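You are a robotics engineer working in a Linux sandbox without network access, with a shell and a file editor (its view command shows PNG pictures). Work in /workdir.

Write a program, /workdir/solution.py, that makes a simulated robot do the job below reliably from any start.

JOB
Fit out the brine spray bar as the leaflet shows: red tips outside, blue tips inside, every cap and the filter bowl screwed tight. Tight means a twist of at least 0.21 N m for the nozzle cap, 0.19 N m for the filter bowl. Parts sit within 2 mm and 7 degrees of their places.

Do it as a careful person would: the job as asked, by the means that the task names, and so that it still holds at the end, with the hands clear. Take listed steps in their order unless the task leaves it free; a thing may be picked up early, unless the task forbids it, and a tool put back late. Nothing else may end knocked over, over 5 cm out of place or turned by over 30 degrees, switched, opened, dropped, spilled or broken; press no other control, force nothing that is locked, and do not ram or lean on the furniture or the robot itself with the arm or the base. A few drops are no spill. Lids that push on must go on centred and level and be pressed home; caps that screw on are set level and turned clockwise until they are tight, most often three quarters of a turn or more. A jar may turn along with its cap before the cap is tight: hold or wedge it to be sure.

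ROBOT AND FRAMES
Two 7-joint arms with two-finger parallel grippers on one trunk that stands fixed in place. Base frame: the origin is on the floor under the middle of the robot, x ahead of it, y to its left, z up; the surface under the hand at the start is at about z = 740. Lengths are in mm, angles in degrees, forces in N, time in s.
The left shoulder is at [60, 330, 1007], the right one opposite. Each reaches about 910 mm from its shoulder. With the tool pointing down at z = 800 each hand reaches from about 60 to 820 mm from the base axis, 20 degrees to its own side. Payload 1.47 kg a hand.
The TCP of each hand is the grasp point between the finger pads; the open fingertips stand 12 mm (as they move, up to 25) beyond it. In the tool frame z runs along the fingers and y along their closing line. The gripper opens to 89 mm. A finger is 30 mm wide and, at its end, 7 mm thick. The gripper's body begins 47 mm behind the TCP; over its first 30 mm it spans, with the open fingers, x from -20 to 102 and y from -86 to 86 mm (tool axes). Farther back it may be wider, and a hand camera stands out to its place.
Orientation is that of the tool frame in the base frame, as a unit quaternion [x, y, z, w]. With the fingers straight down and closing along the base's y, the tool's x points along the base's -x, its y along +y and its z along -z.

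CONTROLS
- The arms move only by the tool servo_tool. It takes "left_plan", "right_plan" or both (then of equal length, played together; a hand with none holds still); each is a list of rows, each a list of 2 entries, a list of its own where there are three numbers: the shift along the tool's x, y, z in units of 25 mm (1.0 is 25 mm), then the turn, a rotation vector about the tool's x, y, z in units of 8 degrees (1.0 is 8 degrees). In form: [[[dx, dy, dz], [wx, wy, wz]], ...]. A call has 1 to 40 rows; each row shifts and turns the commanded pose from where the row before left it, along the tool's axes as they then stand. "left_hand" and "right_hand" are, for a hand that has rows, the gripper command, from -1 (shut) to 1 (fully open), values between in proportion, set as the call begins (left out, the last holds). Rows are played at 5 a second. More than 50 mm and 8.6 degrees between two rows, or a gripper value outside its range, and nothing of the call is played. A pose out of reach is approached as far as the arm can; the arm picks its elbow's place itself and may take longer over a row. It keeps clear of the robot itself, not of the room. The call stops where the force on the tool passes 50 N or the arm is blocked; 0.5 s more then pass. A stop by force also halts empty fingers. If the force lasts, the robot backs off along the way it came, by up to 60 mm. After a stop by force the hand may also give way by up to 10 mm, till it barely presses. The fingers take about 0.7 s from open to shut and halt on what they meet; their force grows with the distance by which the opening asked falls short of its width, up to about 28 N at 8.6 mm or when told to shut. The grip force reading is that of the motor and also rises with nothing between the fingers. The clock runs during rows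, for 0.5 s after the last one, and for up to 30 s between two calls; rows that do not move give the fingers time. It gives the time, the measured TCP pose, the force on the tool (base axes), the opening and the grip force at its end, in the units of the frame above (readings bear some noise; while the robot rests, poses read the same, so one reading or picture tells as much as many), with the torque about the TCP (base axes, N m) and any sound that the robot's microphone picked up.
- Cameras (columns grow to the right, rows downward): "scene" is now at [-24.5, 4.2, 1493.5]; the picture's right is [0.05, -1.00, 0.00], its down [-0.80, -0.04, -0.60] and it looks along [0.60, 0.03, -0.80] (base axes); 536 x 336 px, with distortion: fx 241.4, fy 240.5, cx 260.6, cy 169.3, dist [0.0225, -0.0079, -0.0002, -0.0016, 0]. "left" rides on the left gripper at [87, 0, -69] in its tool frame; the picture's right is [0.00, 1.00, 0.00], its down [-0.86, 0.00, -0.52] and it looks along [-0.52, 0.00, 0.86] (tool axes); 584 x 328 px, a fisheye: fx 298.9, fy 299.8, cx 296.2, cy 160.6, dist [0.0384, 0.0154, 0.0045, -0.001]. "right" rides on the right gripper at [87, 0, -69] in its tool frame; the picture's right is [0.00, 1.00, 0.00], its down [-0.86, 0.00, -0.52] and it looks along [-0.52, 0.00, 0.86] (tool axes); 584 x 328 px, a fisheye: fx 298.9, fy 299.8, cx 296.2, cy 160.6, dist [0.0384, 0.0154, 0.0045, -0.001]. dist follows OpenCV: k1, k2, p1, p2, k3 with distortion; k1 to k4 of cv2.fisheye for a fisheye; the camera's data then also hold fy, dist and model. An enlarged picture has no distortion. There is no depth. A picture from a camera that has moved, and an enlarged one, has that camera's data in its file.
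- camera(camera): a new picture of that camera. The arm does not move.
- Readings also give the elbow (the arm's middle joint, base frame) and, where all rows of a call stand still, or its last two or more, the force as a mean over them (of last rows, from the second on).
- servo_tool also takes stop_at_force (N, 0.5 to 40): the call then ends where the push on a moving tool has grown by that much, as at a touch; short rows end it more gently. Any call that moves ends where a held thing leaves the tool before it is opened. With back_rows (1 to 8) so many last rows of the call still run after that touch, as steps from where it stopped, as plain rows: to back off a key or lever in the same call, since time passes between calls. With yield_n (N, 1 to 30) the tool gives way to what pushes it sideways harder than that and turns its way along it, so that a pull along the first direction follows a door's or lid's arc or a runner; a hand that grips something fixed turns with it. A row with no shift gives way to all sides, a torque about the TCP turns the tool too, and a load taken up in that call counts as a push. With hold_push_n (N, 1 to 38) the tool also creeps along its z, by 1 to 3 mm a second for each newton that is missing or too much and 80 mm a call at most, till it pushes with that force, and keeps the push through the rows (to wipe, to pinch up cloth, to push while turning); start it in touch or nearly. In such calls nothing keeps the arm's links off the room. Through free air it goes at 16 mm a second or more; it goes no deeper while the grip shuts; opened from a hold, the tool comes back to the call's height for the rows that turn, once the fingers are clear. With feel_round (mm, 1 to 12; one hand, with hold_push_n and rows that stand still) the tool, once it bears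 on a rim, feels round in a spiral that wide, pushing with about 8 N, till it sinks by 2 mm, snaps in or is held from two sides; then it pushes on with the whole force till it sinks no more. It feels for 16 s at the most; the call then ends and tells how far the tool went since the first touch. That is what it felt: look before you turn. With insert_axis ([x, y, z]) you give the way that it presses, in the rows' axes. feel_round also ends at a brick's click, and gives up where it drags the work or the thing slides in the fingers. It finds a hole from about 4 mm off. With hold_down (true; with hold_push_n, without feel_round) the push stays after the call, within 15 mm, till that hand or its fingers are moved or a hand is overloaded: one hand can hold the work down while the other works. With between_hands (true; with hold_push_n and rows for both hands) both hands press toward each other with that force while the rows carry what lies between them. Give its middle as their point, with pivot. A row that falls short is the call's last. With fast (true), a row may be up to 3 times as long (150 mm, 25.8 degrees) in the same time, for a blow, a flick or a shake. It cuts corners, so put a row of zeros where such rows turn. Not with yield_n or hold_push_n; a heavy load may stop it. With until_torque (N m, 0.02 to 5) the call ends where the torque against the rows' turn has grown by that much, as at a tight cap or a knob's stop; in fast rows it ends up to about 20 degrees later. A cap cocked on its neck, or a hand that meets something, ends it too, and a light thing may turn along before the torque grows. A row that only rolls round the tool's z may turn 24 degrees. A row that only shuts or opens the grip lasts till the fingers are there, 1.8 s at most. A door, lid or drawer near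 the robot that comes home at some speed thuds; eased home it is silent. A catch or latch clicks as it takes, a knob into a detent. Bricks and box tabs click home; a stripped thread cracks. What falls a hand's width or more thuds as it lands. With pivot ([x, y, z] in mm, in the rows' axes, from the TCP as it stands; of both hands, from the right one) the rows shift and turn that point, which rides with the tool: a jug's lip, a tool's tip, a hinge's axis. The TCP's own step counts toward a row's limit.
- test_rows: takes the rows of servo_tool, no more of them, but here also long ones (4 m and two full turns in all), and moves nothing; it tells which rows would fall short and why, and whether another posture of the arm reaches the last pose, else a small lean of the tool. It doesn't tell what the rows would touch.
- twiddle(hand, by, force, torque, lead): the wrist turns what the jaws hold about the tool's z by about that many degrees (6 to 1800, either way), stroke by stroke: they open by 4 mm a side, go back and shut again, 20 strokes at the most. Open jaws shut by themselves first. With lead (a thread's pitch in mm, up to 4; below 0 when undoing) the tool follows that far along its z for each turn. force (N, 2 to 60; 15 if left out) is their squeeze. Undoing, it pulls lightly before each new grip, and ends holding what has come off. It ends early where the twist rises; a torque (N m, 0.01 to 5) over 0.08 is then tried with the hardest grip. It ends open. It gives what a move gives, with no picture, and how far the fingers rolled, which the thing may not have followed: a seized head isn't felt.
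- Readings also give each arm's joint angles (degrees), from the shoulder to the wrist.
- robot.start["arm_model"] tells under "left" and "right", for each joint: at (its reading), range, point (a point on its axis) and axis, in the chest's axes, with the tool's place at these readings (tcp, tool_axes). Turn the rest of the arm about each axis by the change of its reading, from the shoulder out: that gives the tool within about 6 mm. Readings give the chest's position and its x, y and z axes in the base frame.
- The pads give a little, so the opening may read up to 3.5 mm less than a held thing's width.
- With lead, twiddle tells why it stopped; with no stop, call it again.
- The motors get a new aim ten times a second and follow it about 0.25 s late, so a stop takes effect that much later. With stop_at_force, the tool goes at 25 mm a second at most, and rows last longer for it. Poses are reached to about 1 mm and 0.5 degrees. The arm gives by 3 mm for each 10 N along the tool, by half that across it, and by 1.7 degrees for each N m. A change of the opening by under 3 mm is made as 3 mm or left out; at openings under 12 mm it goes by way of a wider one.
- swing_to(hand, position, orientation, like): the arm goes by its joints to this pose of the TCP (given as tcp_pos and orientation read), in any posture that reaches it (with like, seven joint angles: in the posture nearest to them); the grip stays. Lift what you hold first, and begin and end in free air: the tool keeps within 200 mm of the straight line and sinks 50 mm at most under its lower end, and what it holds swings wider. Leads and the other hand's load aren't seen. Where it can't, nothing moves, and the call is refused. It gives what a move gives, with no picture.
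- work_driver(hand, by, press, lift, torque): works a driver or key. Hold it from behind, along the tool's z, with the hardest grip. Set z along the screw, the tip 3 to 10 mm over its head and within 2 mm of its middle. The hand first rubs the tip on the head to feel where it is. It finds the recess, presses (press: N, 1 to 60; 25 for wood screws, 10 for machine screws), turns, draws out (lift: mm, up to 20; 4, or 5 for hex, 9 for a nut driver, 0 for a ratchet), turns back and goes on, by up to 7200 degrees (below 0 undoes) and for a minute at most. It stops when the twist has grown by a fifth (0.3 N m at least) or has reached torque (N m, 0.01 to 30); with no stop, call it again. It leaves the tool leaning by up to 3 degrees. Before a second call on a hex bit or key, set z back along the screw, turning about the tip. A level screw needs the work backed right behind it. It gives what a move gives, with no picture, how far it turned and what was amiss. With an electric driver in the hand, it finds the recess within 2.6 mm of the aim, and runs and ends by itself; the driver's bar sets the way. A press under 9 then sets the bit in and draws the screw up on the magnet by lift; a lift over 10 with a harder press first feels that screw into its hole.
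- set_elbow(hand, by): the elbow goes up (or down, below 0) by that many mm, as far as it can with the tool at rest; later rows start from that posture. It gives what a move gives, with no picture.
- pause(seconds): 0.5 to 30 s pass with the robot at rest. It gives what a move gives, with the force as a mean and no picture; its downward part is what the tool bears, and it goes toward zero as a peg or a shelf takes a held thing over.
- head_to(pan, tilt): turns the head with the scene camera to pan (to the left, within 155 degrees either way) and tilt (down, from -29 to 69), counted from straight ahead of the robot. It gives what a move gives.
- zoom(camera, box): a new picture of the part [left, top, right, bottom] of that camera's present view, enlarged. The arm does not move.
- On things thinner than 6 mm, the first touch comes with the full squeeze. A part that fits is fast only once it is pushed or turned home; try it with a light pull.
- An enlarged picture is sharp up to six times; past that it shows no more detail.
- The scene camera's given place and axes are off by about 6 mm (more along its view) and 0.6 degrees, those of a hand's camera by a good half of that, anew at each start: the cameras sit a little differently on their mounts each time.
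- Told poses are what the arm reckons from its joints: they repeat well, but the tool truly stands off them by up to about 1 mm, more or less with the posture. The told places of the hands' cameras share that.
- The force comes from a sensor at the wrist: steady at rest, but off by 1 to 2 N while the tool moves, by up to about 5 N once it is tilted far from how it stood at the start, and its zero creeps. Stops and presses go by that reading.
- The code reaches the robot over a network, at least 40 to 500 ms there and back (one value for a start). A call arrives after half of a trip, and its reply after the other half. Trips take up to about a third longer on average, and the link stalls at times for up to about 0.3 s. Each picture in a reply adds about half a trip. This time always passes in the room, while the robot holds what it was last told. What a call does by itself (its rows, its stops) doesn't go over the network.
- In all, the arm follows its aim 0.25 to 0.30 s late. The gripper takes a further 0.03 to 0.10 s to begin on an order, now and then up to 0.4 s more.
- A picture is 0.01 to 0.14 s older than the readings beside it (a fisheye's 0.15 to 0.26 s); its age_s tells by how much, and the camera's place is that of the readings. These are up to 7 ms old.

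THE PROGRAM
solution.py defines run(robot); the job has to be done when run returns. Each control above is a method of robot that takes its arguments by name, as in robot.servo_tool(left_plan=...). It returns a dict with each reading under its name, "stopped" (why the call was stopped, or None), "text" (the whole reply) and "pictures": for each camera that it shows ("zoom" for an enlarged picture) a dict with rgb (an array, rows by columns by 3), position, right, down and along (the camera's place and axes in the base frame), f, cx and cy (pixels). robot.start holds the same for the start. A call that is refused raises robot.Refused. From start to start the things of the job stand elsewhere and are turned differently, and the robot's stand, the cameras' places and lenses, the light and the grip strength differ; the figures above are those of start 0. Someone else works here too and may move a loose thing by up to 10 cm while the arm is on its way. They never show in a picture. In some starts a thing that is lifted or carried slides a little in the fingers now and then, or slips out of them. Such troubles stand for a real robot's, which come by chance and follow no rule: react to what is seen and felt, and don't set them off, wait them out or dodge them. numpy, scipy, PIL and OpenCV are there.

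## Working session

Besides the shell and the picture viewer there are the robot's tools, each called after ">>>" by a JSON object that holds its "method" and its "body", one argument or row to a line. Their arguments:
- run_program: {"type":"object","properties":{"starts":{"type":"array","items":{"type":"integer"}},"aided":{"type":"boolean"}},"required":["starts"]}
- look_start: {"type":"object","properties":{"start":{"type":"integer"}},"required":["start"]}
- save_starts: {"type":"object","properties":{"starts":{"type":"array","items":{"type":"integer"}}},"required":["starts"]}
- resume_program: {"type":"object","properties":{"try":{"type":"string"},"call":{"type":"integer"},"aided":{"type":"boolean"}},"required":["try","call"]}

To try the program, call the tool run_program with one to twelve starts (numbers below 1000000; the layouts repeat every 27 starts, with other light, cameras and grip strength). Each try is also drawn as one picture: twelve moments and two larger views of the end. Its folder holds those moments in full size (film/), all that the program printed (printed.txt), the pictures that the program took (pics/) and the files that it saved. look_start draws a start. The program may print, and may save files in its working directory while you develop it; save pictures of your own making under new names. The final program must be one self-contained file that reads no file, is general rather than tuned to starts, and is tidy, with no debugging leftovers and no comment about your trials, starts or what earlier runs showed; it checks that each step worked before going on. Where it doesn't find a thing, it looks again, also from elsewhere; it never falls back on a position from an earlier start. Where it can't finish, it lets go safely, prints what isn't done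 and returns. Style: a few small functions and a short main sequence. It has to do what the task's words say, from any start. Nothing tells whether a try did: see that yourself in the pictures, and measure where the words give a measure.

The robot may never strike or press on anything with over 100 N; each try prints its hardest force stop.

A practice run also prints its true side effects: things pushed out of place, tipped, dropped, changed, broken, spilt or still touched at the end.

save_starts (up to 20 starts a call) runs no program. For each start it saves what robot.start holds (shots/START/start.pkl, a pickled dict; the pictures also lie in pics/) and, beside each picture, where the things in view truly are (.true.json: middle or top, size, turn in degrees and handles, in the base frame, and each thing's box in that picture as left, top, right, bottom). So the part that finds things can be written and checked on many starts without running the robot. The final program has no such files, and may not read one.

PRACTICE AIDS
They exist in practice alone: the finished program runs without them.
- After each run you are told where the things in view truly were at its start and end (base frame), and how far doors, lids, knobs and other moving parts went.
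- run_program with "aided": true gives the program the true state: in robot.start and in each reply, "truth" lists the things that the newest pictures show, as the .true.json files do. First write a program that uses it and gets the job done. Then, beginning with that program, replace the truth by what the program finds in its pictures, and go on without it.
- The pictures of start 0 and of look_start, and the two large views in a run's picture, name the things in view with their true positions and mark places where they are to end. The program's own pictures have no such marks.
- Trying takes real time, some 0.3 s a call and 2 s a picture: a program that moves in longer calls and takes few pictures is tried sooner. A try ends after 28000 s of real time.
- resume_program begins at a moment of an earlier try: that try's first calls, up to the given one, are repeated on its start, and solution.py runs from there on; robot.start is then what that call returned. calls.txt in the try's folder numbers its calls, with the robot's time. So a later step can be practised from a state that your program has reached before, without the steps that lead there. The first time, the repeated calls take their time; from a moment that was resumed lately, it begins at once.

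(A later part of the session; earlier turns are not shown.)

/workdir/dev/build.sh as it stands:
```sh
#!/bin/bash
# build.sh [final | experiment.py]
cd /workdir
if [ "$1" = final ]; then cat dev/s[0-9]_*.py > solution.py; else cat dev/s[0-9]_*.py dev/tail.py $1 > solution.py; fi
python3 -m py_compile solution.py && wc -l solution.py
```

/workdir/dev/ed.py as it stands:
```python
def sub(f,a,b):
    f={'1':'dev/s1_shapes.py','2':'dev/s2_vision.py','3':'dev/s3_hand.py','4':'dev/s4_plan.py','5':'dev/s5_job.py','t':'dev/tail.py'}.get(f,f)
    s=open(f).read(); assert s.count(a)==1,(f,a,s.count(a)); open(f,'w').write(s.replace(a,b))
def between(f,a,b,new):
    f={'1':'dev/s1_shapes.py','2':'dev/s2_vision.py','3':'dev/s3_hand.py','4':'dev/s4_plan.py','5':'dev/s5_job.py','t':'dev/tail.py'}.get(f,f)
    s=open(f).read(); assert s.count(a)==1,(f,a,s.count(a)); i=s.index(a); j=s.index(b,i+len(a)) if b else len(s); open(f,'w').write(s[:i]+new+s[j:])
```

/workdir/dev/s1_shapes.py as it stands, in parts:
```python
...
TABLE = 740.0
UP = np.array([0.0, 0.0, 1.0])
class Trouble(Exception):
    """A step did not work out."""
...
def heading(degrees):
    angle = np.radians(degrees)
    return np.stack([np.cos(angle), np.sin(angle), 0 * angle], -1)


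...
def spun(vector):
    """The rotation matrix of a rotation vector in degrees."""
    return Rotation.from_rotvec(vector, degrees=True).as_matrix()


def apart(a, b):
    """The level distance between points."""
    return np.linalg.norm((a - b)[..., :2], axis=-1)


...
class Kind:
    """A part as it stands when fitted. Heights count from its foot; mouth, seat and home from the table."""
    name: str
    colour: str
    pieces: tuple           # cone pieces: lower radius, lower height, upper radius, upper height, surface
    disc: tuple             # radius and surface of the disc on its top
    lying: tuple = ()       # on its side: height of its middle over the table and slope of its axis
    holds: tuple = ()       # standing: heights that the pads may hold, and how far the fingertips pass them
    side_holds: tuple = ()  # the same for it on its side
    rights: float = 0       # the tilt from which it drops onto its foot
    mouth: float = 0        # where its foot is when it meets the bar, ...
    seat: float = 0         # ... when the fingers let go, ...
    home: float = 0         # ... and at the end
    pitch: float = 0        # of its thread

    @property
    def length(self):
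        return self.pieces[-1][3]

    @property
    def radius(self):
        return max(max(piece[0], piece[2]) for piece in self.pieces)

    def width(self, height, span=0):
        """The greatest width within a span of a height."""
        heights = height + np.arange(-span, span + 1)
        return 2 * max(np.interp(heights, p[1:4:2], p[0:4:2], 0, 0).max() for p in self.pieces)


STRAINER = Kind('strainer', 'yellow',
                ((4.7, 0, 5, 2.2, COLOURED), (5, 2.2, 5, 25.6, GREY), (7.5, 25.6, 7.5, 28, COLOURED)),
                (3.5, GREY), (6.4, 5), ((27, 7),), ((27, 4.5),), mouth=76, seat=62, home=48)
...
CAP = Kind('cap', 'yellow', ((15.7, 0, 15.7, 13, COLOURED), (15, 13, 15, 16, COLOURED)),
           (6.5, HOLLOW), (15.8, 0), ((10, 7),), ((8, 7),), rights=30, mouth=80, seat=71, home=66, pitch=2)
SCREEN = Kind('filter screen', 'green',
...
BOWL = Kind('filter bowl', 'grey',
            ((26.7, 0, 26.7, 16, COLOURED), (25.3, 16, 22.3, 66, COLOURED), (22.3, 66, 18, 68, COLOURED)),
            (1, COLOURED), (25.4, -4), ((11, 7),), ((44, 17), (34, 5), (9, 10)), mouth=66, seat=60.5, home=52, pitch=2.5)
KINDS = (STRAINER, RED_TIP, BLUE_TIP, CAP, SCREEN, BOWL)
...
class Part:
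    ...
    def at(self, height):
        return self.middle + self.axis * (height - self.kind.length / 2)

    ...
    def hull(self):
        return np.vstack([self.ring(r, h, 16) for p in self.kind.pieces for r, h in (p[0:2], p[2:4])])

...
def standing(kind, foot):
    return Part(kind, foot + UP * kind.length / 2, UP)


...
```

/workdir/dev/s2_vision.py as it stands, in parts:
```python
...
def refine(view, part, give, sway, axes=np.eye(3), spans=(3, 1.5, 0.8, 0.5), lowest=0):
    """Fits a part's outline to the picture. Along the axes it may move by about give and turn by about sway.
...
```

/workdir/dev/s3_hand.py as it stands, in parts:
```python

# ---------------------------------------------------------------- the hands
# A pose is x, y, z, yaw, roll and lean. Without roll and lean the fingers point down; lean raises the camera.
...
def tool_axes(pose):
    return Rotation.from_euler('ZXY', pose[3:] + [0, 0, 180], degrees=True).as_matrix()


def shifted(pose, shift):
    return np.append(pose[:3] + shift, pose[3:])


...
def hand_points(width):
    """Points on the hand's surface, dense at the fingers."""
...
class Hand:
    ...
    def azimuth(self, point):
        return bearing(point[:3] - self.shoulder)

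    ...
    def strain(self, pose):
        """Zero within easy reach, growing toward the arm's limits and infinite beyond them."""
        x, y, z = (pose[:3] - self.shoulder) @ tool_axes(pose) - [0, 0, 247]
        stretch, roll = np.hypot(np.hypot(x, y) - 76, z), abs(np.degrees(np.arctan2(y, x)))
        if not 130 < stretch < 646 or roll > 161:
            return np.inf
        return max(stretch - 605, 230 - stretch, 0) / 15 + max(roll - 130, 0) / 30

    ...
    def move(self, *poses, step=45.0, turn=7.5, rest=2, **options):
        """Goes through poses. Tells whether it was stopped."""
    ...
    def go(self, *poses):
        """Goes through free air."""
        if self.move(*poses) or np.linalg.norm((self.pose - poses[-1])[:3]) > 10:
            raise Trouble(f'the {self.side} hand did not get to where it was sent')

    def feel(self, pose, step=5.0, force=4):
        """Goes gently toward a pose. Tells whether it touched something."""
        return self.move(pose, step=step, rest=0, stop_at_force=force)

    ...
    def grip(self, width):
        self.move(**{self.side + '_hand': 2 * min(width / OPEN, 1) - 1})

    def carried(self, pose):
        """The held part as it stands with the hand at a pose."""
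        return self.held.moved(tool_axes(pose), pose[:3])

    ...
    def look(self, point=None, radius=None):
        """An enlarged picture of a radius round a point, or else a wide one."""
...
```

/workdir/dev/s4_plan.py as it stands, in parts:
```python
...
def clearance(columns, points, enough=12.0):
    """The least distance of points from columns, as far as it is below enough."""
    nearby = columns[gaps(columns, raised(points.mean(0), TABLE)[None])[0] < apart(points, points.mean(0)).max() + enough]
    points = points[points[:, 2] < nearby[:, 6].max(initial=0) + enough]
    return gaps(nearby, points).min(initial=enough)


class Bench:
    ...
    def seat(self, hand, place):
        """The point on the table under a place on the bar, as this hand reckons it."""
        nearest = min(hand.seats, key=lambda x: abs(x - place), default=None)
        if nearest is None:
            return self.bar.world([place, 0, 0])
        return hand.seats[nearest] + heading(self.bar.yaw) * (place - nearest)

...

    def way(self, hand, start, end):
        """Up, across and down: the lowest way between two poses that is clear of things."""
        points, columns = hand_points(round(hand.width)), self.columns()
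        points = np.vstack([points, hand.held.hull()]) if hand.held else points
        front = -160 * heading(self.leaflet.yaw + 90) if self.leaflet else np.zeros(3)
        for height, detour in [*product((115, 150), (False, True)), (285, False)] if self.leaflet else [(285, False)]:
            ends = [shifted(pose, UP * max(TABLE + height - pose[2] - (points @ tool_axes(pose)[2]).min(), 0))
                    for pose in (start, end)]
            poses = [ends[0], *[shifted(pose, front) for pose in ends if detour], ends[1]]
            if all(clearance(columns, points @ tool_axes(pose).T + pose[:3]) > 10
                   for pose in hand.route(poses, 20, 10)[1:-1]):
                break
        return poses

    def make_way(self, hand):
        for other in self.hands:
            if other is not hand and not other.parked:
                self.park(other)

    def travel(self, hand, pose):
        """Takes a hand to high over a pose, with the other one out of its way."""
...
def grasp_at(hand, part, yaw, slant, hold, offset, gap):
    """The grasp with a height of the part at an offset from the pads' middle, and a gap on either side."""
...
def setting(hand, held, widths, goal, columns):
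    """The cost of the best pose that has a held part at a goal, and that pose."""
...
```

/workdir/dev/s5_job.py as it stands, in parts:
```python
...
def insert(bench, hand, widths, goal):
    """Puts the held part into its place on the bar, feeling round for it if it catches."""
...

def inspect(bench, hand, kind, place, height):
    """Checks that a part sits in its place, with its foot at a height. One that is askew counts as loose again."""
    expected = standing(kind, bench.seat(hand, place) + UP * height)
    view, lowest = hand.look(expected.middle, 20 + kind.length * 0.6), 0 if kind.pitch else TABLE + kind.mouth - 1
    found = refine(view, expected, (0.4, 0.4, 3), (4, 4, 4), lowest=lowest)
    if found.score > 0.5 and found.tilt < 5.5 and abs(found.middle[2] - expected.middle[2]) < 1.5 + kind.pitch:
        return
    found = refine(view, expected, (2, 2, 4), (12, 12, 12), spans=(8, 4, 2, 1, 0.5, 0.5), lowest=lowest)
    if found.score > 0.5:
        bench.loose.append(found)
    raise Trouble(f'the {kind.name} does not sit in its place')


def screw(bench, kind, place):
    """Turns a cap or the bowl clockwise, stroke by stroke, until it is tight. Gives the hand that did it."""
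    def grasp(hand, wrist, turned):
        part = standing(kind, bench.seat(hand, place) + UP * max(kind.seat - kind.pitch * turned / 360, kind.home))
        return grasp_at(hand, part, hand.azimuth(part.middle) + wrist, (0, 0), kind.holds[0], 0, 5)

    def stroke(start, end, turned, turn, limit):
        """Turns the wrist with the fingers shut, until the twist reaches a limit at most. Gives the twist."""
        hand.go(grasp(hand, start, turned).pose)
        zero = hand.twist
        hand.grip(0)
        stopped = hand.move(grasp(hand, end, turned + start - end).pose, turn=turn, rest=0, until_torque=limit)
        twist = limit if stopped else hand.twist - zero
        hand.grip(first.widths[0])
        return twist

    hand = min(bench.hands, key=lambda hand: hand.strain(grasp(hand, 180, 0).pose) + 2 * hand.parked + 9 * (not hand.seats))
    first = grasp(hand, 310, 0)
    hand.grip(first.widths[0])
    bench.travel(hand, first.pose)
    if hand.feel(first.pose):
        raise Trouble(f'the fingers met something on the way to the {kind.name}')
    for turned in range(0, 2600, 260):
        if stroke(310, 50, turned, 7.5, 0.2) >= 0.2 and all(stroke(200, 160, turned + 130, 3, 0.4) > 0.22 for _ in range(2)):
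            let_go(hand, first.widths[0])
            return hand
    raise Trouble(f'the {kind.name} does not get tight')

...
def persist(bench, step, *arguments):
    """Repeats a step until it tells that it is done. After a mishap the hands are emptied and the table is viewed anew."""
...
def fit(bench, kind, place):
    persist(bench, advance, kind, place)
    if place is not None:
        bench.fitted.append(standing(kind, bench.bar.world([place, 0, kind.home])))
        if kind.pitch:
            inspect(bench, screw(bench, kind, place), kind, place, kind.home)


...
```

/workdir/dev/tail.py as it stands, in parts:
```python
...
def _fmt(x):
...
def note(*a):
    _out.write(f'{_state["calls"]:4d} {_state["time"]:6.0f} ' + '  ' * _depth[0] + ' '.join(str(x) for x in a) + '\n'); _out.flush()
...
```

```bash
cd /workdir && python3 - <<'E'
import sys; sys.path.insert(0,'dev')
from ed import *
sub('3','np.linalg.norm((self.pose - poses[-1])[:3]) > 10:','np.linalg.norm(self.pose - poses[-1]) > 10:')
between('4','    def way(','    def make_way','''    def way(self, hand, start, end):
        """Up, across and down: the lowest way between two poses that is clear of things and within reach."""
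        points, columns = hand_points(round(hand.width)), self.columns()
        points = np.vstack([points, hand.held.hull()]) if hand.held else points

        def across(height, detour):
            ends = [shifted(pose, UP * max(TABLE + height - pose[2] - (points @ tool_axes(pose)[2]).min(), 0))
                    for pose in (start, end)]
            inward = [shifted(pose, -detour * heading(self.leaflet.yaw + 90)) for pose in ends if detour]
            return [ends[0], *inward, ends[1]]

        def faults(poses):
            route = hand.route(poses, 20, 10)[1:-1]
            return (any(clearance(columns, points @ tool_axes(pose).T + pose[:3]) < 10 for pose in route),
                    any(hand.strain(pose) == np.inf for pose in route))

        ways = [across(*choice) for choice in product((115, 150), (0, 80, 160)) if self.leaflet] + [across(285, 0)]
        return next((way for way in ways if not any(faults(way))), None) or min(ways[::-1], key=faults)

''')
between('5','def inspect(','# ------','''def inspect(bench, hand, kind, place, height):
    """Checks that a part sits in its place with its foot at a height, from a second side if need be."""
    expected, lowest = standing(kind, bench.seat(hand, place) + UP * height), 0 if kind.pitch else TABLE + kind.mouth - 1
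    for last in (False, True):
        view = hand.look(expected.middle, 20 + kind.length * 0.6)
        found = refine(view, expected, (0.4, 0.4, 3), (4, 4, 4), lowest=lowest)
        if found.score > 0.5 and found.tilt < 5.5 and abs(found.middle[2] - expected.middle[2]) < 1.5 + kind.pitch:
            return
        if not last:
            yaw = min(hand.azimuth(expected.middle) + np.array([120, 240]), key=lambda yaw: -abs(yaw - hand.aim[3]))
            bench.travel(hand, np.append(expected.at(kind.length + 35), [yaw, 0, 0]))
    found = refine(view, expected, (2, 2, 4), (12, 12, 12), spans=(8, 4, 2, 1, 0.5, 0.5), lowest=lowest)
    if found.score > 0.5 and height != kind.home or kind is STRAINER:
        bench.loose.append(found)
    raise Trouble(f'the {kind.name} does not sit in its place')


def screw(bench, kind, place):
    """Turns a cap or the bowl clockwise, stroke by stroke, until it is tight."""
    def grasp(hand, wrist, turned):
        part = standing(kind, bench.seat(hand, place) + UP * max(kind.seat - kind.pitch * turned / 360, kind.home))
        return grasp_at(hand, part, hand.azimuth(part.middle) + wrist, (0, 0), kind.screw_hold, 0, 5)

    def stroke(start, end, turned, turn, limit):
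        """Turns the wrist with the fingers shut, until the twist reaches a limit at most. Gives the twist."""
        hand.go(grasp(hand, start, turned).pose)
        zero = hand.twist
        hand.grip(0)
        stopped = hand.move(grasp(hand, end, turned + start - end).pose, turn=turn, rest=0, until_torque=limit)
        twist = limit if stopped else hand.twist - zero
        hand.grip(first.widths[0])
        return twist

    hand = min(bench.hands, key=lambda hand: hand.strain(grasp(hand, 180, 0).pose) + 2 * hand.parked + 9 * (not hand.seats))
    first = grasp(hand, 310, 0)
    hand.grip(first.widths[0])
    bench.travel(hand, first.pose)
    if hand.feel(first.pose):
        raise Trouble(f'the fingers met something on the way to the {kind.name}')
    for turned in range(0, 2600, 260):
        if stroke(310, 50, turned, 7.5, 0.17) >= 0.17 and all(stroke(200, 160, turned + 130, 3, 0.33) > 0.225 for _ in range(2)):
            hand.move(shifted(hand.aim, 32 * UP), step=10)
            inspect(bench, hand, kind, place, kind.home)
            return True
    raise Trouble(f'the {kind.name} does not get tight')


''')
sub('5',"if found.score > 0.5 and height != kind.home or kind is STRAINER:","if found.score > 0.5 and not any(apart(part.middle, found.middle) < 10 for part in bench.fitted if part.kind is kind):")
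sub('5',"            inspect(bench, screw(bench, kind, place), kind, place, kind.home)","            persist(bench, screw, kind, place)")
sub('1','''    pitch: float = 0        # of its thread
''','''    pitch: float = 0        # of its thread
    screw_hold: tuple = ()  # the hold for turning it
''')
sub('1','home=66, pitch=2)','home=66, pitch=2, screw_hold=(10, 17))')
sub('1','home=52, pitch=2.5)','home=52, pitch=2.5, screw_hold=(11, 7))')
E
W=200 dev/lg 021_start3 236 300 "detect|place_fix|test_rows|settle|grip|elbow|likeness"; grep -A17 -E '^ *2[56][0-9] .*<take_stock' runs/021_start3/log.txt | grep "red tip" | sed 's/  */ /g' | head -3; grep -B16 -A3 "no strainer was" runs/021_start4/log.txt | head -0;  grep -A17 -E '<take_stock' runs/021_start4/log.txt | grep -E "^ +<strainer|<take_stock" | sed 's/  */ /g'
```

```text
 236 361 choose_grasp <red tip [681.72, -266.21, 749.0] t0.0 b138 s0.96> 95 -> (G[right [681.7 -266.2 772. 140.2 0. 0. ] rel134 (27, 12) held[0. 0. 23.]], Goal[[599.8 -25.1] 95 0.0]) 
 236 361 > take G[right [681.7 -266.2 772. 140.2 0. 0. ] rel134 (27, 12) held[0. 0. 23.]]
 242 371 refine V242 <red tip [681.72, -266.21, 749.0] t0.0 b138 s0.96> -> <red tip [680.61, -265.38, 749.03] t0.0 b139 s0.98> 
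 242 371 refine V242 <red tip [680.61, -265.38, 749.03] t0.0 b139 s0.98> -> <red tip [681.31, -265.93, 749.95] t0.0 b138 s0.97> 
 249 378 > insert right (27, 12) Goal[[599.8 -25.1] 95 0.0]
 251 382 stopped: in row 7 (right hand): the held thing left the tool; the commanded 
 251 382 ! insert Trouble('the red tip slipped out of the fingers')
 251 382 PRINT Trying again: the red tip slipped out of the fingers.
 251 382 > take_stock 
 267 412 <take_stock -> None 
 268 412 choose_grasp <red tip [647.96, -63.91, 749.0] t0.0 b-90 s0.80> 95 -> (G[right [648. -63.9 772. 180.2 0. 0. ] rel156 (27, 12) held[-0. -0. 23.]], Goal[[599.8 -25.1] 95 0.0]) 
 269 418 > look_at right [648. -63.9 772. 180.2 0. 0. ] <red tip [647.96, -63.91, 749.0] t0.0 b-90 s0.80>
 271 421 <look_at -> <red tip [647.46, -64.92, 749.0] t0.0 b-120 s0.98> 
 272 421 choose_grasp <red tip [647.46, -64.92, 749.0] t0.0 b-120 s0.98> 95 -> (G[right [647.5 -64.9 772. 180.2 0. 0. ] rel156 (27, 12) held[0. -0. 23.]], Goal[[599.8 -25.1] 95 0.0]) 
 272 421 > take G[right [647.5 -64.9 772. 180.2 0. 0. ] rel156 (27, 12) held[0. -0. 23.]]
 278 431 refine V278 <red tip [647.46, -64.92, 749.0] t0.0 b-120 s0.98> -> <red tip [647.28, -64.71, 749.0] t0.0 b-75 s1.00> 
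 278 431 refine V278 <red tip [647.28, -64.71, 749.0] t0.0 b-75 s1.00> -> <red tip [647.29, -64.71, 749.02] t0.0 b-70 s1.00> 
 285 439 > insert right (27, 12) Goal[[599.8 -25.1] 95 0.0]
 288 442 refine V288 <red tip [599.81, -25.7, 864.1] t0.4 b-140 s1.00> -> <red tip [599.85, -25.61, 864.1] t0.5 b-130 s1.00> 
 288 442 examine_load -> None <red tip [-0.53, -0.08, 22.7] t179.9 b141 s1.00>[-0.002, 0.001, -1.0] 
 290 445 feel [600.4 -25.1 856.7 190. 0.1 -0.1] -> False at [600.3 -25.6 856.7 189.8 0.3 -0. ] w12.1 F[-0.2, 0.2, 0.0] Tz0.01 q[0.3, 58.7, 19.5] e1216 
 295 450 feel [600.4 -25.1 845.7 190. 0.1 -0.1] -> False at [601.4 -24.9 847.5 189.8 0.2 -0. ] w12.1 F[0.1, 0.0, 2.6] Tz0.0 q[0.3, 57.6, 19.5] e1213 
 298 452 refine V298 <red tip [599.84, -25.13, 825.0] t0.0 b0 s0.00> -> <red tip [599.95, -24.99, 824.2] t2.4 b11 s1.00> 
 298 452 inspect right red tip 95 76 -> None 
 298 452 > fit red tip 335
 299 452 choose_grasp <red tip [489.68, -391.83, 749.0] t0.0 b-56 s0.56> 335 -> (G[right [489.7 -391.8 772. 190.2 0. 0. ] rel198 (27, 12) held[-0. -0. 23.]], Goal[[600.4 -265.3] 335 0.0]) 
 300 454 > look_at right [489.7 -391.8 772. 190.2 0. 0. ] <red tip [489.68, -391.83, 749.0] t0.0 b-56 s0.56>
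 <red tip [647.96, -63.91, 749.0] t0.0 b-90 s0.80>
 <red tip [489.68, -391.83, 749.0] t0.0 b-56 s0.56>
 268 412 choose_grasp <red tip [647.96, -63.91, 749.0] t0.0 b-90 s0.80> 95 -> (G[right [648. -63.9 772. 180.2 0. 0. ] rel156 (27, 12) held[-0. -0. 23.]], Goal[[599.8 -25.1] 95 0.0]) 
 34 70 <take_stock -> None 
 <strainer [399.08, 26.78, 754.0] t0.0 b134 s0.87>
 <strainer [428.0, 145.27, 754.0] t0.0 b65 s0.67>
 <strainer [338.27, 176.8, 746.4] t85.0 b143 s0.42>
 <strainer [500.73, -300.25, 754.0] t0.0 b53 s0.58>
 113 223 <take_stock -> None 
 <strainer [423.39, 142.57, 754.0] t0.0 b84 s0.65>
 <strainer [498.08, -297.92, 754.0] t0.0 b53 s0.55>
 226 409 <take_stock -> None 
 <strainer [394.08, 26.26, 754.0] t0.0 b34 s0.78>
```

```bash
cd /workdir && cat > dev/x6.py <<'E'
# drop test: opens the fingers part of the way to the goal
_hover, _rng, _dropped = hover, None, set()
LEANS, DROP_STEPS = (0, 0, 25, 45), (1, 3, 4, 7, 9, 11, 12)
def hover(bench, hand, widths, goal):
    global _rng
    _rng = _rng or np.random.default_rng(int(abs(bench.bar.origin[1]) * 1000))
    step = len(bench.fitted)
    if step in DROP_STEPS and (step, hand.held.kind.name) not in _dropped:
        _dropped.add((step, hand.held.kind.name))
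        cost, pose = setting(hand, hand.held, widths, goal, bench.columns())
        if pose is not None:
            way = bench.way(hand, hand.aim, pose); f = _rng.uniform(0.3, 0.97)
            mid = way[0] + f * (way[-1] - way[0]); mid[5] += _rng.choice(LEANS) * (hand.held.kind is not BOWL)
            if hand.strain(mid) == np.inf: mid[5] = way[0][5]
            bench.travel(hand, np.append(mid[:2], [800, *mid[3:]]))
            note('DROP', _fmt(hand.carried(hand.pose)), 'bar', ((hand.carried(hand.pose).middle - bench.bar.origin) @ spun(bench.bar.yaw * UP))[:2])
            name, hand.held = hand.held.kind.name, None; hand.grip(hand.width + 12)
            bench.robot.pause(seconds=1)
            raise Trouble(f'drop {name}')
    return _hover(bench, hand, widths, goal)
E
dev/build.sh dev/x6.py
```

```text
1394 solution.py
```

>>> {"method": "run_program", "body": {
  "starts": [4,6,8,9,10,11]
}}

```text
start 4: the program ran to its end; ended at 1296 s after 461 calls; force stops 0; side effects: none; picture: runs/023_start4/film.png
truly, at the start (base frame, mm): tip strainer middle [395.0, 24.0, 754.0], turned -49.0 degrees; red spray tip middle [276.0, -282.0, 749.0], turned -43.0 degrees; tip strainer middle [423.0, 139.0, 754.0], turned -39.0 degrees; blue spray tip middle [412.0, -85.0, 749.0], turned 150.0 degrees; tip strainer middle [352.0, 152.0, 754.0], turned 161.0 degrees; blue spray tip middle [419.0, -121.0, 749.0], turned -1.0 degrees; tip strainer middle [495.0, -301.0, 754.0], turned 142.0 degrees; red spray tip middle [242.0, -30.0, 749.0], turned 110.0 degrees; filter screen middle [420.0, 81.0, 770.0], turned 48.0 degrees; nozzle cap middle [308.0, -197.0, 748.0], turned -127.0 degrees; nozzle cap middle [548.0, 66.0, 748.0], turned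 -66.0 degrees; nozzle cap middle [232.0, -335.0, 748.0], turned 123.0 degrees; nozzle cap middle [325.0, -270.0, 748.0], turned 100.0 degrees; filter bowl middle [235.0, -105.0, 765.0], turned 108.0 degrees; strainer block middle [340.0, 20.0, 749.0], turned -90.0 degrees; leaflet middle [673.0, -255.0, 873.0], turned -100.0 degrees
truly, at the end (base frame, mm): tip strainer middle [450.0, -154.0, 802.0], turned -86.0 degrees; red spray tip middle [276.0, -282.0, 749.0], turned -43.0 degrees; tip strainer middle [450.0, -75.0, 802.0], turned -36.0 degrees; blue spray tip middle [450.0, 221.0, 749.0], turned -49.0 degrees; tip strainer middle [417.0, -100.0, 746.0], turned 129.0 degrees; blue spray tip middle [419.0, -121.0, 749.0], turned -1.0 degrees; tip strainer middle [450.0, -235.0, 802.0], turned 129.0 degrees; red spray tip middle [242.0, -30.0, 749.0], turned 110.0 degrees; filter screen middle [420.0, 81.0, 770.0], turned 48.0 degrees; nozzle cap middle [308.0, -197.0, 748.0], turned -127.0 degrees; nozzle cap middle [548.0, 66.0, 748.0], turned -66.0 degrees; nozzle cap middle [232.0, -335.0, 748.0], turned 123.0 degrees; nozzle cap middle [325.0, -270.0, 748.0], turned 100.0 degrees; filter bowl middle [235.0, -105.0, 765.0], turned 108.0 degrees
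168  drop strainer.
278  no way was found to take the strainer.
294  no way was found to take the strainer.
311  no way was found to take the strainer.
327  no way was found to take the strainer.
343  no way was found to take the strainer.
359  no way was found to take the strainer.
377  no way was found to take the strainer.
393  no way was found to take the strainer.
409  no way was found to take the strainer.
425  no way was found to take the strainer.
441  no way was found to take the strainer.
457  no way was found to take the strainer.
457 Stopped: no way was found to take the strainer. Not done: st

start 6: the program ran to its end; ended at 443 s after 249 calls; force stops 0; side effects: none; picture: runs/023_start6/film.png
truly, at the start (base frame, mm): tip strainer middle [750.0, 178.0, 754.0], turned 27.0 degrees; red spray tip middle [708.0, -311.0, 749.0], turned 138.0 degrees; tip strainer middle [655.0, 5.0, 754.0], turned -58.0 degrees; blue spray tip middle [596.0, -30.0, 749.0], turned -42.0 degrees; tip strainer middle [640.0, 413.0, 754.0], turned 45.0 degrees; tip strainer middle [652.0, -139.0, 754.0], turned 153.0 degrees; red spray tip middle [579.0, -316.0, 749.0], turned -167.0 degrees; filter screen middle [624.0, -189.0, 770.0], turned -106.0 degrees; nozzle cap middle [671.0, 188.0, 748.0], turned 19.0 degrees; nozzle cap middle [498.0, -38.0, 748.0], turned 153.0 degrees; nozzle cap middle [586.0, -86.0, 748.0], turned -83.0 degrees; nozzle cap middle [539.0, -152.0, 748.0], turned 66.0 degrees; filter bowl middle [505.0, 180.0, 765.0], turned 12.0 degrees; strainer block middle [590.0, 120.0, 749.0], turned -90.0 degrees
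truly, at the end (base frame, mm): tip strainer middle [775.0, -3.0, 746.0], turned -74.0 degrees; red spray tip middle [708.0, -311.0, 749.0], turned 138.0 degrees; tip strainer middle [700.0, -55.0, 802.0], turned -55.0 degrees; blue spray tip middle [596.0, -30.0, 749.0], turned -42.0 degrees; tip strainer middle [700.0, 24.0, 802.0], turned 124.0 degrees; blue spray tip middle [739.0, -193.0, 749.0], turned -166.0 degrees; tip strainer middle [700.0, -135.0, 802.0], turned 143.0 degrees; red spray tip middle [579.0, -316.0, 749.0], turned -167.0 degrees; filter screen middle [624.0, -189.0, 770.0], turned -106.0 degrees; nozzle cap middle [671.0, 188.0, 748.0], turned 19.0 degrees; nozzle cap middle [498.0, -38.0, 748.0], turned 153.0 degrees; nozzle cap middle [586.0, -86.0, 748.0], turned -83.0 degrees; nozzle cap middle [539.0, -152.0, 748.0], turned 66.0 degrees; filter bowl middle [505.0, 180.0, 765.0], turned 12.0 degrees; leaflet middle [939.0, 15.0, 873.0], turned -72.0 degrees; strainer block middle [590.0, 120.0, 749.0], turned -90.0 degrees
139  drop strainer.
223  right hand did not get to where it was sent.
225  right hand did not get to where it was sent.
227  right hand did not get to where it was sent.
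229  right hand did not get to where it was sent.
231  right hand did not get to where it was sent.
233  right hand did not get to where it was sent.
235  right hand did not get to where it was sent.
237  right hand did not get to where it was sent.
239  right hand did not get to where it was sent.
241  right hand did not get to where it was sent.
243  right hand did not get to where it was sent.
245  right hand did not get to where it was sent.
245 Stopped: the right hand did not get to where it was sent. No
249 The right hand is not clear: the right hand did not get to w

start 8: the program ran to its end; ended at 2412 s after 1030 calls; force stops 0; side effects: none; picture: runs/023_start8/film.png
truly, at the start (base frame, mm): tip strainer middle [513.0, 43.0, 754.0], turned -92.0 degrees; red spray tip middle [690.0, -317.0, 749.0], turned 18.0 degrees; tip strainer middle [820.0, 146.0, 754.0], turned 4.0 degrees; blue spray tip middle [579.0, -413.0, 749.0], turned -12.0 degrees; tip strainer middle [532.0, 168.0, 754.0], turned -146.0 degrees; blue spray tip middle [771.0, -77.0, 749.0], turned 64.0 degrees; tip strainer middle [645.0, -28.0, 754.0], turned 22.0 degrees; red spray tip middle [758.0, -408.0, 749.0], turned -155.0 degrees; filter screen middle [579.0, -51.0, 770.0], turned 134.0 degrees; nozzle cap middle [607.0, 346.0, 748.0], turned -158.0 degrees; nozzle cap middle [552.0, 321.0, 748.0], turned -169.0 degrees; nozzle cap middle [646.0, -157.0, 748.0], turned 142.0 degrees; nozzle cap middle [747.0, -292.0, 748.0], turned -93.0 degrees; filter bowl middle [528.0, -144.0, 765.0], turned 162.0 degrees; strainer block middle [590.0, 120.0, 749.0], turned -90.0 degrees
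truly, at the end (base frame, mm): 
139  drop strainer.
159  no way was found to take the strainer.
250  no way was found to take the strainer.
273  no way was found to take the strainer.
287  no way was found to take the strainer.
305  no way was found to take the strainer.
324  no way was found to take the strainer.
351  no way was found to take the strainer.
367  no way was found to take the strainer.
407  drop strainer.
427  strainer is no longer where it was.
528  drop red tip.
664  drop blue tip.
799  drop cap.
819  no way was found to take the cap.
839  no way was found to take the cap.
859  no way was found to take the cap.
879  no way was found to take the cap.
899  no way was found to take the cap.
920  no way was found to take the cap.
940  no way was found to take the cap.
960  no way was found to take the cap.
981  no way was found to take the cap.
1004  no way was found to take the cap.
1026  no way was found to take the cap.
1026 Stopped: no way was found to take the cap. Not done: cap, ca

start 9: the program ran to its end; ended at 2523 s after 1403 calls; force stops 0; side effects: none; picture: runs/023_start9/film.png
truly, at the start (base frame, mm): tip strainer middle [514.0, 6.0, 754.0], turned 147.0 degrees; red spray tip middle [730.0, -356.0, 749.0], turned -88.0 degrees; tip strainer middle [447.0, 80.0, 754.0], turned 52.0 degrees; blue spray tip middle [440.0, -237.0, 749.0], turned 134.0 degrees; tip strainer middle [719.0, 247.0, 754.0], turned -37.0 degrees; blue spray tip middle [750.0, -165.0, 749.0], turned 31.0 degrees; tip strainer middle [445.0, 145.0, 754.0], turned 84.0 degrees; red spray tip middle [544.0, -370.0, 749.0], turned 31.0 degrees; filter screen middle [478.0, -61.0, 770.0], turned -15.0 degrees; nozzle cap middle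 [649.0, 309.0, 748.0], turned -62.0 degrees; nozzle cap middle [485.0, 286.0, 748.0], turned 38.0 degrees; nozzle cap middle [733.0, -76.0, 748.0], turned -128.0 degrees; nozzle cap middle [493.0, -237.0, 748.0], turned -65.0 degrees; filter bowl middle [571.0, -142.0, 765.0], turned 28.0 degrees; strainer block middle [540.0, 120.0, 749.0], turned -90.0 degrees
truly, at the end (base frame, mm): 
109  strainer is not between the fingers.
215  drop strainer.
356  no way was found to take the strainer.
398  no way was found to take the strainer.
440  no way was found to take the strainer.
482  no way was found to take the strainer.
521  drop strainer.
537  no strainer was found.
553  no strainer was found.
569  no strainer was found.
607  drop filter bowl.
681  drop red tip.
818  drop blue tip.
984  drop cap.
1080  cap slipped out of the fingers.
1180  drop cap.
1200  no way was found to take the cap.
1220  no way was found to take the cap.
1236  no way was found to take the cap.
1256  no way was found to take the cap.
1276  no way was found to take the cap.
1296  no way was found to take the cap.
1316  no way was found to take the cap.
1338  no way was found to take the cap.
1359  no way was found to take the cap.
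1379  no way was found to take the cap.
1399  no way was found to take the cap.
1399 Stopped: no way was found to take the cap. Not done: cap, fi

start 10: the program ran to its end; ended at 898 s after 465 calls; force stops 0; side effects: none; picture: runs/023_start10/film.png
truly, at the start (base frame, mm): tip strainer middle [432.0, 383.0, 754.0], turned 149.0 degrees; red spray tip middle [329.0, -226.0, 749.0], turned 4.0 degrees; tip strainer middle [529.0, 67.0, 754.0], turned -33.0 degrees; blue spray tip middle [413.0, -101.0, 749.0], turned 13.0 degrees; tip strainer middle [541.0, 261.0, 754.0], turned -149.0 degrees; blue spray tip middle [320.0, -80.0, 749.0], turned 48.0 degrees; tip strainer middle [521.0, 322.0, 754.0], turned -92.0 degrees; red spray tip middle [450.0, -345.0, 749.0], turned -37.0 degrees; filter screen middle [526.0, -18.0, 770.0], turned -65.0 degrees; nozzle cap middle [239.0, 163.0, 748.0], turned -50.0 degrees; nozzle cap middle [233.0, 383.0, 748.0], turned 156.0 degrees; nozzle cap middle [384.0, -48.0, 748.0], turned 0.0 degrees; nozzle cap middle [533.0, -334.0, 748.0], turned 24.0 degrees; filter bowl middle [320.0, 62.0, 765.0], turned -3.0 degrees; strainer block middle [340.0, 220.0, 749.0], turned -90.0 degrees; leaflet middle [688.0, 1.0, 873.0], turned -83.0 degrees
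truly, at the end (base frame, mm): tip strainer middle [450.0, 125.0, 802.0], turned 174.0 degrees; red spray tip middle [329.0, -226.0, 749.0], turned 4.0 degrees; tip strainer middle [450.0, -35.0, 802.0], turned -33.0 degrees; blue spray tip middle [413.0, -101.0, 749.0], turned 13.0 degrees; tip strainer middle [450.0, 45.0, 802.0], turned -172.0 degrees; blue spray tip middle [320.0, -80.0, 749.0], turned 48.0 degrees; tip strainer middle [407.0, 29.0, 754.0], turned 151.0 degrees; red spray tip middle [450.0, -345.0, 749.0], turned -37.0 degrees; filter screen middle [526.0, -18.0, 770.0], turned -65.0 degrees; nozzle cap middle [239.0, 163.0, 748.0], turned -50.0 degrees; nozzle cap middle [233.0, 383.0, 748.0], turned 156.0 degrees; nozzle cap middle [384.0, -48.0, 748.0], turned 0.0 degrees; nozzle cap middle [533.0, -334.0, 748.0], turned 24.0 degrees; filter bowl middle [320.0, 62.0, 766.0], turned -3.0 degrees
178  drop strainer.
281  drop strainer.
297  no strainer was found.
315  no strainer was found.
331  no strainer was found.
347  no way was found to take the strainer.
363  no way was found to take the strainer.
380  no way was found to take the strainer.
396  no way was found to take the strainer.
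412  no way was found to take the strainer.
428  no way was found to take the strainer.
445  no way was found to take the strainer.
461  no way was found to take the strainer.
461 Stopped: no way was found to take the strainer. Not done: st

start 11: the program ran to its end; ended at 2301 s after 1118 calls; force stops 0; side effects: none; picture: runs/023_start11/film.png
truly, at the start (base frame, mm): tip strainer middle [633.0, 267.0, 754.0], turned -168.0 degrees; red spray tip middle [650.0, 168.0, 749.0], turned -37.0 degrees; tip strainer middle [492.0, 154.0, 754.0], turned 160.0 degrees; blue spray tip middle [378.0, 21.0, 749.0], turned -159.0 degrees; tip strainer middle [380.0, -28.0, 754.0], turned 175.0 degrees; blue spray tip middle [388.0, -133.0, 749.0], turned -45.0 degrees; tip strainer middle [614.0, -199.0, 754.0], turned -14.0 degrees; red spray tip middle [322.0, 8.0, 749.0], turned -24.0 degrees; filter screen middle [616.0, 24.0, 770.0], turned 54.0 degrees; nozzle cap middle [547.0, 235.0, 748.0], turned 17.0 degrees; nozzle cap middle [367.0, 215.0, 748.0], turned -20.0 degrees; nozzle cap middle [481.0, -154.0, 748.0], turned -114.0 degrees; nozzle cap middle [499.0, -98.0, 748.0], turned -177.0 degrees; filter bowl middle [384.0, 343.0, 765.0], turned -72.0 degrees; strainer block middle [440.0, 170.0, 749.0], turned -90.0 degrees; leaflet middle [759.0, -78.0, 873.0], turned -92.0 degrees
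truly, at the end (base frame, mm): tip strainer middle [550.0, 75.0, 802.0], turned -179.0 degrees; red spray tip middle [550.0, 75.0, 825.0], turned 167.0 degrees; tip strainer middle [551.0, -5.0, 802.0], turned 144.0 degrees; blue spray tip middle [550.0, -5.0, 825.0], turned -179.0 degrees; tip strainer middle [550.0, -85.0, 802.0], turned -165.0 degrees; blue spray tip middle [550.0, -85.0, 824.0], turned -41.0 degrees; tip strainer middle [550.0, -165.0, 802.0], turned 109.0 degrees; red spray tip middle [551.0, -165.0, 825.0], turned -33.0 degrees; filter screen middle [616.0, 24.0, 770.0], turned 54.0 degrees; nozzle cap middle [550.0, 75.0, 814.0], turned 144.0 degrees; nozzle cap middle [388.0, 29.0, 748.0], turned 166.0 degrees; nozzle cap middle [550.0, -85.0, 814.0], turned 128.0 degrees; nozzle cap middle [550.0, -5.0, 814.0], turned -29.0 degrees; filter bowl middle [384.0, 343.0, 765.0], turned -72.0 degrees
176  drop strainer.
241  strainer is not between the fingers.
294  no way was found to take the strainer.
314  no way was found to take the strainer.
331  no way was found to take the strainer.
348  no way was found to take the strainer.
371  no way was found to take the strainer.
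410  drop strainer.
486  drop red tip.
624  drop blue tip.
761  drop cap.
898  no way was found to take the cap.
918  no way was found to take the cap.
938  no way was found to take the cap.
958  no way was found to take the cap.
974  no way was found to take the cap.
994  no way was found to take the cap.
1014  no way was found to take the cap.
1034  no way was found to take the cap.
1052  no way was found to take the cap.
1073  no way was found to take the cap.
1094  no way was found to take the cap.
1114  no way was found to take the cap.
1114 Stopped: no way was found to take the cap. Not done: cap, fi
```

```bash
cd /workdir; for s in 4 6 8 9 10 11; do echo "== $s  $(grep -m1 -A0 'place_fixture' runs/023_start$s/log.txt | sed 's/  */ /g')"; grep -E "DROP|choose_grasp.*-> None" runs/023_start$s/log.txt | sed 's/  */ /g; s/choose_grasp//' | awk '{k=$3" "int($4/20); gsub(/[\[,]/,"",$0)} /DROP/{print; n=0; next} n++<3' | cut -c1-130; done; W=420 dev/lg 023_start6 214 225 "detect|place_fix|refine"; cat dev/t9.py
```

```text
== 4   18 40 place_fixture -> F[[446.4 17.8] 271.0] 
 166 306 DROP <strainer 417.74 -90.37 869.86] t25.2 b50 s1.00> bar 109.8 -32. ]
 220 412  <strainer 416.26 -101.08 746.4] t85.0 b-133 s0.66> 255 -> None (26.1s)
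 247 489  <strainer 416.26 -101.08 746.4] t85.0 b-133 s0.66> 255 -> None (27.0s)
 278 565  <strainer 416.26 -101.08 746.4] t85.0 b-133 s0.66> 335 -> None (26.1s)
== 6   17 41 place_fixture -> F[[691.4 122.2] 270.0] 
 137 256 DROP <strainer 711.63 -6.08 869.61] t0.1 b-146 s0.96> bar 125.3 11.7]
== 8   18 45 place_fixture -> F[[701. 117.6] 269.5] 
 137 280 DROP <strainer 720.49 84.21 877.88] t44.7 b140 s1.00> bar 35.3 21. ]
 159 342  <strainer 775.27 14.85 746.4] t85.0 b125 s0.75> 175 -> None (12.0s)
 250 520  <strainer 776.8 16.13 746.4] t85.0 b123 s0.66> 335 -> None (9.8s)
 273 594  <strainer 774.98 14.91 746.4] t85.0 b126 s0.74> 335 -> None (10.6s)
 405 987 DROP <strainer 529.8 18.66 860.51] t85.0 b120 s0.71> bar  100.7 -169.7]
 526 1233 DROP <red tip 695.57 -121.84 864.11] t0.2 b158 s1.00> bar 241.3 -4. ]
 662 1469 DROP <blue tip 652.88 -273.75 866.75] t44.9 b-160 s0.99> bar 393.2 -46.8]
 797 1806 DROP <cap 625.1 133.99 862.6] t0.3 b141 s0.85> bar -14.5 -74.3]
 819 1860  <cap 638.22 132.58 748.0] t180.0 b-146 s0.83> 175 -> None (4.1s)
 839 1914  <cap 637.98 132.75 748.0] t180.0 b179 s0.85> 175 -> None (4.1s)
 859 1965  <cap 638.22 132.81 748.0] t180.0 b176 s0.84> 175 -> None (4.0s)
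== 9   17 39 place_fixture -> F[[650.9 111.9] 269.5] 
 213 381 DROP <strainer 530.32 17.69 869.84] t45.2 b130 s0.99> bar  102.2 -119.5]
 296 478  <strainer 444.43 140.87 754.0] t0.0 b127 s0.45> 255 -> None (1.1s)
 356 533  <strainer 444.43 140.87 754.0] t0.0 b127 s0.45> 335 -> None (1.0s)
 398 576  <strainer 446.35 143.22 754.0] t0.0 b-161 s0.76> 335 -> None (1.2s)
 519 728 DROP <strainer 626.34 -173.56 870.11] t0.1 b97 s0.99> bar 293.1 -22.9]
 585 872  <strainer 594.07 -169.27 746.4] t85.0 b-19 s0.48> 335 -> None (14.3s)
 605 937 DROP <filter bowl 503.37 4.91 880.41] t94.1 b29 s0.83> bar  115. -146.4]
 679 1064 DROP <red tip 691.82 -157.4 867.35] t44.9 b-90 s0.97> bar 276.8 42.5]
 816 1265 DROP <blue tip 543.7 -185.54 864.0] t0.1 b160 s0.99> bar  305.4 -105.5]
 982 1581 DROP <cap 576.49 107.31 871.72] t44.8 b135 s0.94> bar  12.4 -73.6]
1178 1989 DROP <cap 576.4 -224.92 862.71] t0.2 b-126 s0.98> bar 344.6 -72.7]
1200 2030  <cap 567.65 -216.82 748.01] t180.0 b-114 s0.99> 335 -> None (4.2s)
1220 2075  <cap 567.84 -216.75 748.01] t180.0 b-22 s0.98> 335 -> None (4.7s)
1236 2111  <cap 566.67 -218.7 748.0] t180.0 b113 s0.89> 335 -> None (3.9s)
== 10   18 41 place_fixture -> F[[457.6 222.4] 269.5] 
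 176 311 DROP <strainer 475.23 138.78 869.29] t0.4 b121 s1.00> bar 81. 25.6]
 279 487 DROP <strainer 354.65 42.41 861.33] t85.4 b-23 s0.34> bar 177.4 -95. ]
 347 629  <strainer 407.06 30.75 754.0] t180.0 b-134 s0.64> 335 -> None (1.8s)
 363 662  <strainer 407.06 30.75 754.0] t180.0 b-134 s0.64> 335 -> None (1.7s)
 380 706  <strainer 408.14 29.17 754.0] t180.0 b-100 s0.89> 335 -> None (1.6s)
== 11   17 40 place_fixture -> F[[552.7 174.8] 269.5] 
 174 314 DROP <strainer 589.69 -138.73 869.03] t44.9 b96 s0.98> bar 308.4 40.1]
 294 534  <strainer 630.33 -267.46 746.4] t85.0 b-13 s0.87> 335 -> None (9.1s)
 314 594  <strainer 630.37 -267.5 746.4] t85.0 b-12 s0.88> 335 -> None (9.0s)
 331 636  <strainer 630.49 -267.38 746.4] t85.0 b-7 s0.42> 335 -> None (7.9s)
 408 839 DROP <strainer 507.74 -304.25 861.51] t84.8 b-34 s0.90> bar 474. -41.9]
 484 983 DROP <red tip 599.0 120.15 863.7] t0.4 b-84 s0.97> bar 49.5 49.3]
 622 1220 DROP <blue tip 460.44 -112.26 863.81] t0.1 b-157 s0.98> bar 282. -89.2]
 759 1482 DROP <cap 520.77 28.67 863.11] t0.1 b13 s0.96> bar 141. -28.9]
 898 1794  <cap 386.24 32.1 748.0] t180.0 b-96 s0.68> 335 -> None (3.5s)
 918 1837  <cap 387.63 29.83 748.01] t180.0 b-156 s0.95> 335 -> None (3.4s)
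 938 1884  <cap 387.56 29.85 748.01] t180.0 b-167 s0.99> 335 -> None (3.3s)
 216 380 inspect right strainer 255 48 -> None 
 216 380 > fit strainer 335
 217 380 choose_grasp <strainer [777.78, -1.44, 746.4] t85.0 b-174 s0.57> 335 -> (G[right [766.3 -2.7 769.9 366.3 0. -20. ] rel341 (27, 15) held[-2.8 -0. 26.1]], Goal[[500. -400.8] None 0]) (9.3s)
 218 391 > look_at right [766.3 -2.7 769.9 366.3 0. -20. ] <strainer [777.78, -1.44, 746.4] t85.0 b-174 s0.57>
 221 400 <look_at -> <strainer [775.62, -2.79, 746.39] t85.0 b-170 s0.89> 
 223 413 GO from [763.9 -3. 881.2 366.3 0. -15. ] to [255.2 -595.9 1050. 246.3 0. 0. ] at [766.4 -78.5 892.9 358.4 0.1 -13.8] w47.2 F[0.3, -0.1, 0.4] Tz0.01 q[-16.1, 87.0, -157.4] e983 time_s: 412.6 left_tcp_pos: [243.4, 605.4, 1049.4] left_orientation: [0.882, 0.472, 0.001, 0.002] left_force: [0.0, -0.5, 0.0] left_torque: [0.07, 0.0, 0.0] left_width: 0.0 left_grip_force: 19.9 left_joint angles: [-20.3, -33.6, -27.5,
 223 413 ! choose_grasp Trouble('the right hand did not get to where it was sent')
 223 413 PRINT Trying again: the right hand did not get to where it was sent.
 223 413 > take_stock 
 225 415 GO from [765.6 -79.2 893.4 358.1 0. -13.5] to [255.2 -595.9 1050. 246.3 0. 0. ] at [767.7 -88.2 894.9 357.5 -0.1 -13.2] w47.2 F[0.2, -0.1, 0.3] Tz0.01 q[-16.1, 87.6, -157.1] e986 time_s: 414.9 left_tcp_pos: [243.2, 605.5, 1049.4] left_orientation: [0.881, 0.473, 0.001, 0.001] left_force: [0.0, -0.6, -0.2] left_torque: [0.09, 0.0, -0.01] left_width: 0.0 left_grip_force: 19.7 left_joint angles: [-20.3, -33.6, 
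 225 415 ! take_stock Trouble('the right hand did not get to where it was sent')
 225 415 PRINT Trying again: the right hand did not get to where it was sent.
 225 415 > take_stock 
import sys; sys.path.insert(0,'dev')
from t8 import *
def why(b,part,top=4):
  cols=b.columns(without=part); things_=[c for t in b.fixtures()+b.fitted+b.loose if t is not part for c in [t]*len(list(t.columns()))]
  for h in b.hands:
    res=[]
    for cost,yaw,style in grasp_options(h,part,b.bar.yaw):
        g=grasp_at(h,part,yaw,*style); pts=np.vstack([hand_points(w) for w in g.widths])@tool_axes(g.pose).T+g.pose[:3]; st=h.strain(shifted(g.pose,110*UP))
        if st==np.inf or pts[:,2].min()<TABLE+.9: continue
        G=gaps(cols,pts); i,j=np.unravel_index(G.argmin(),G.shape)
        res.append((round(float(G.min()),1),round(yaw),style,int(j),getattr(getattr(things_[j],'kind',0),'name',''),((pts[i]-b.bar.origin)@spun(b.bar.yaw*UP)).round().tolist(),round(float(st),1)))
    for r in sorted(res,key=lambda r:-r[0])[:top]: print(h.side,r)
if __name__=='__main__':
    b=bench_of(0); why(b,[p for p in b.loose if abs(p.middle[0]-580)<1][0],2)
    for n in (5,15):
        b=bench_of(n); p=[p for p in b.loose if p.kind is BOWL][0]; print(n,p.axis@spun(b.bar.yaw*UP)); why(b,p,3)
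```

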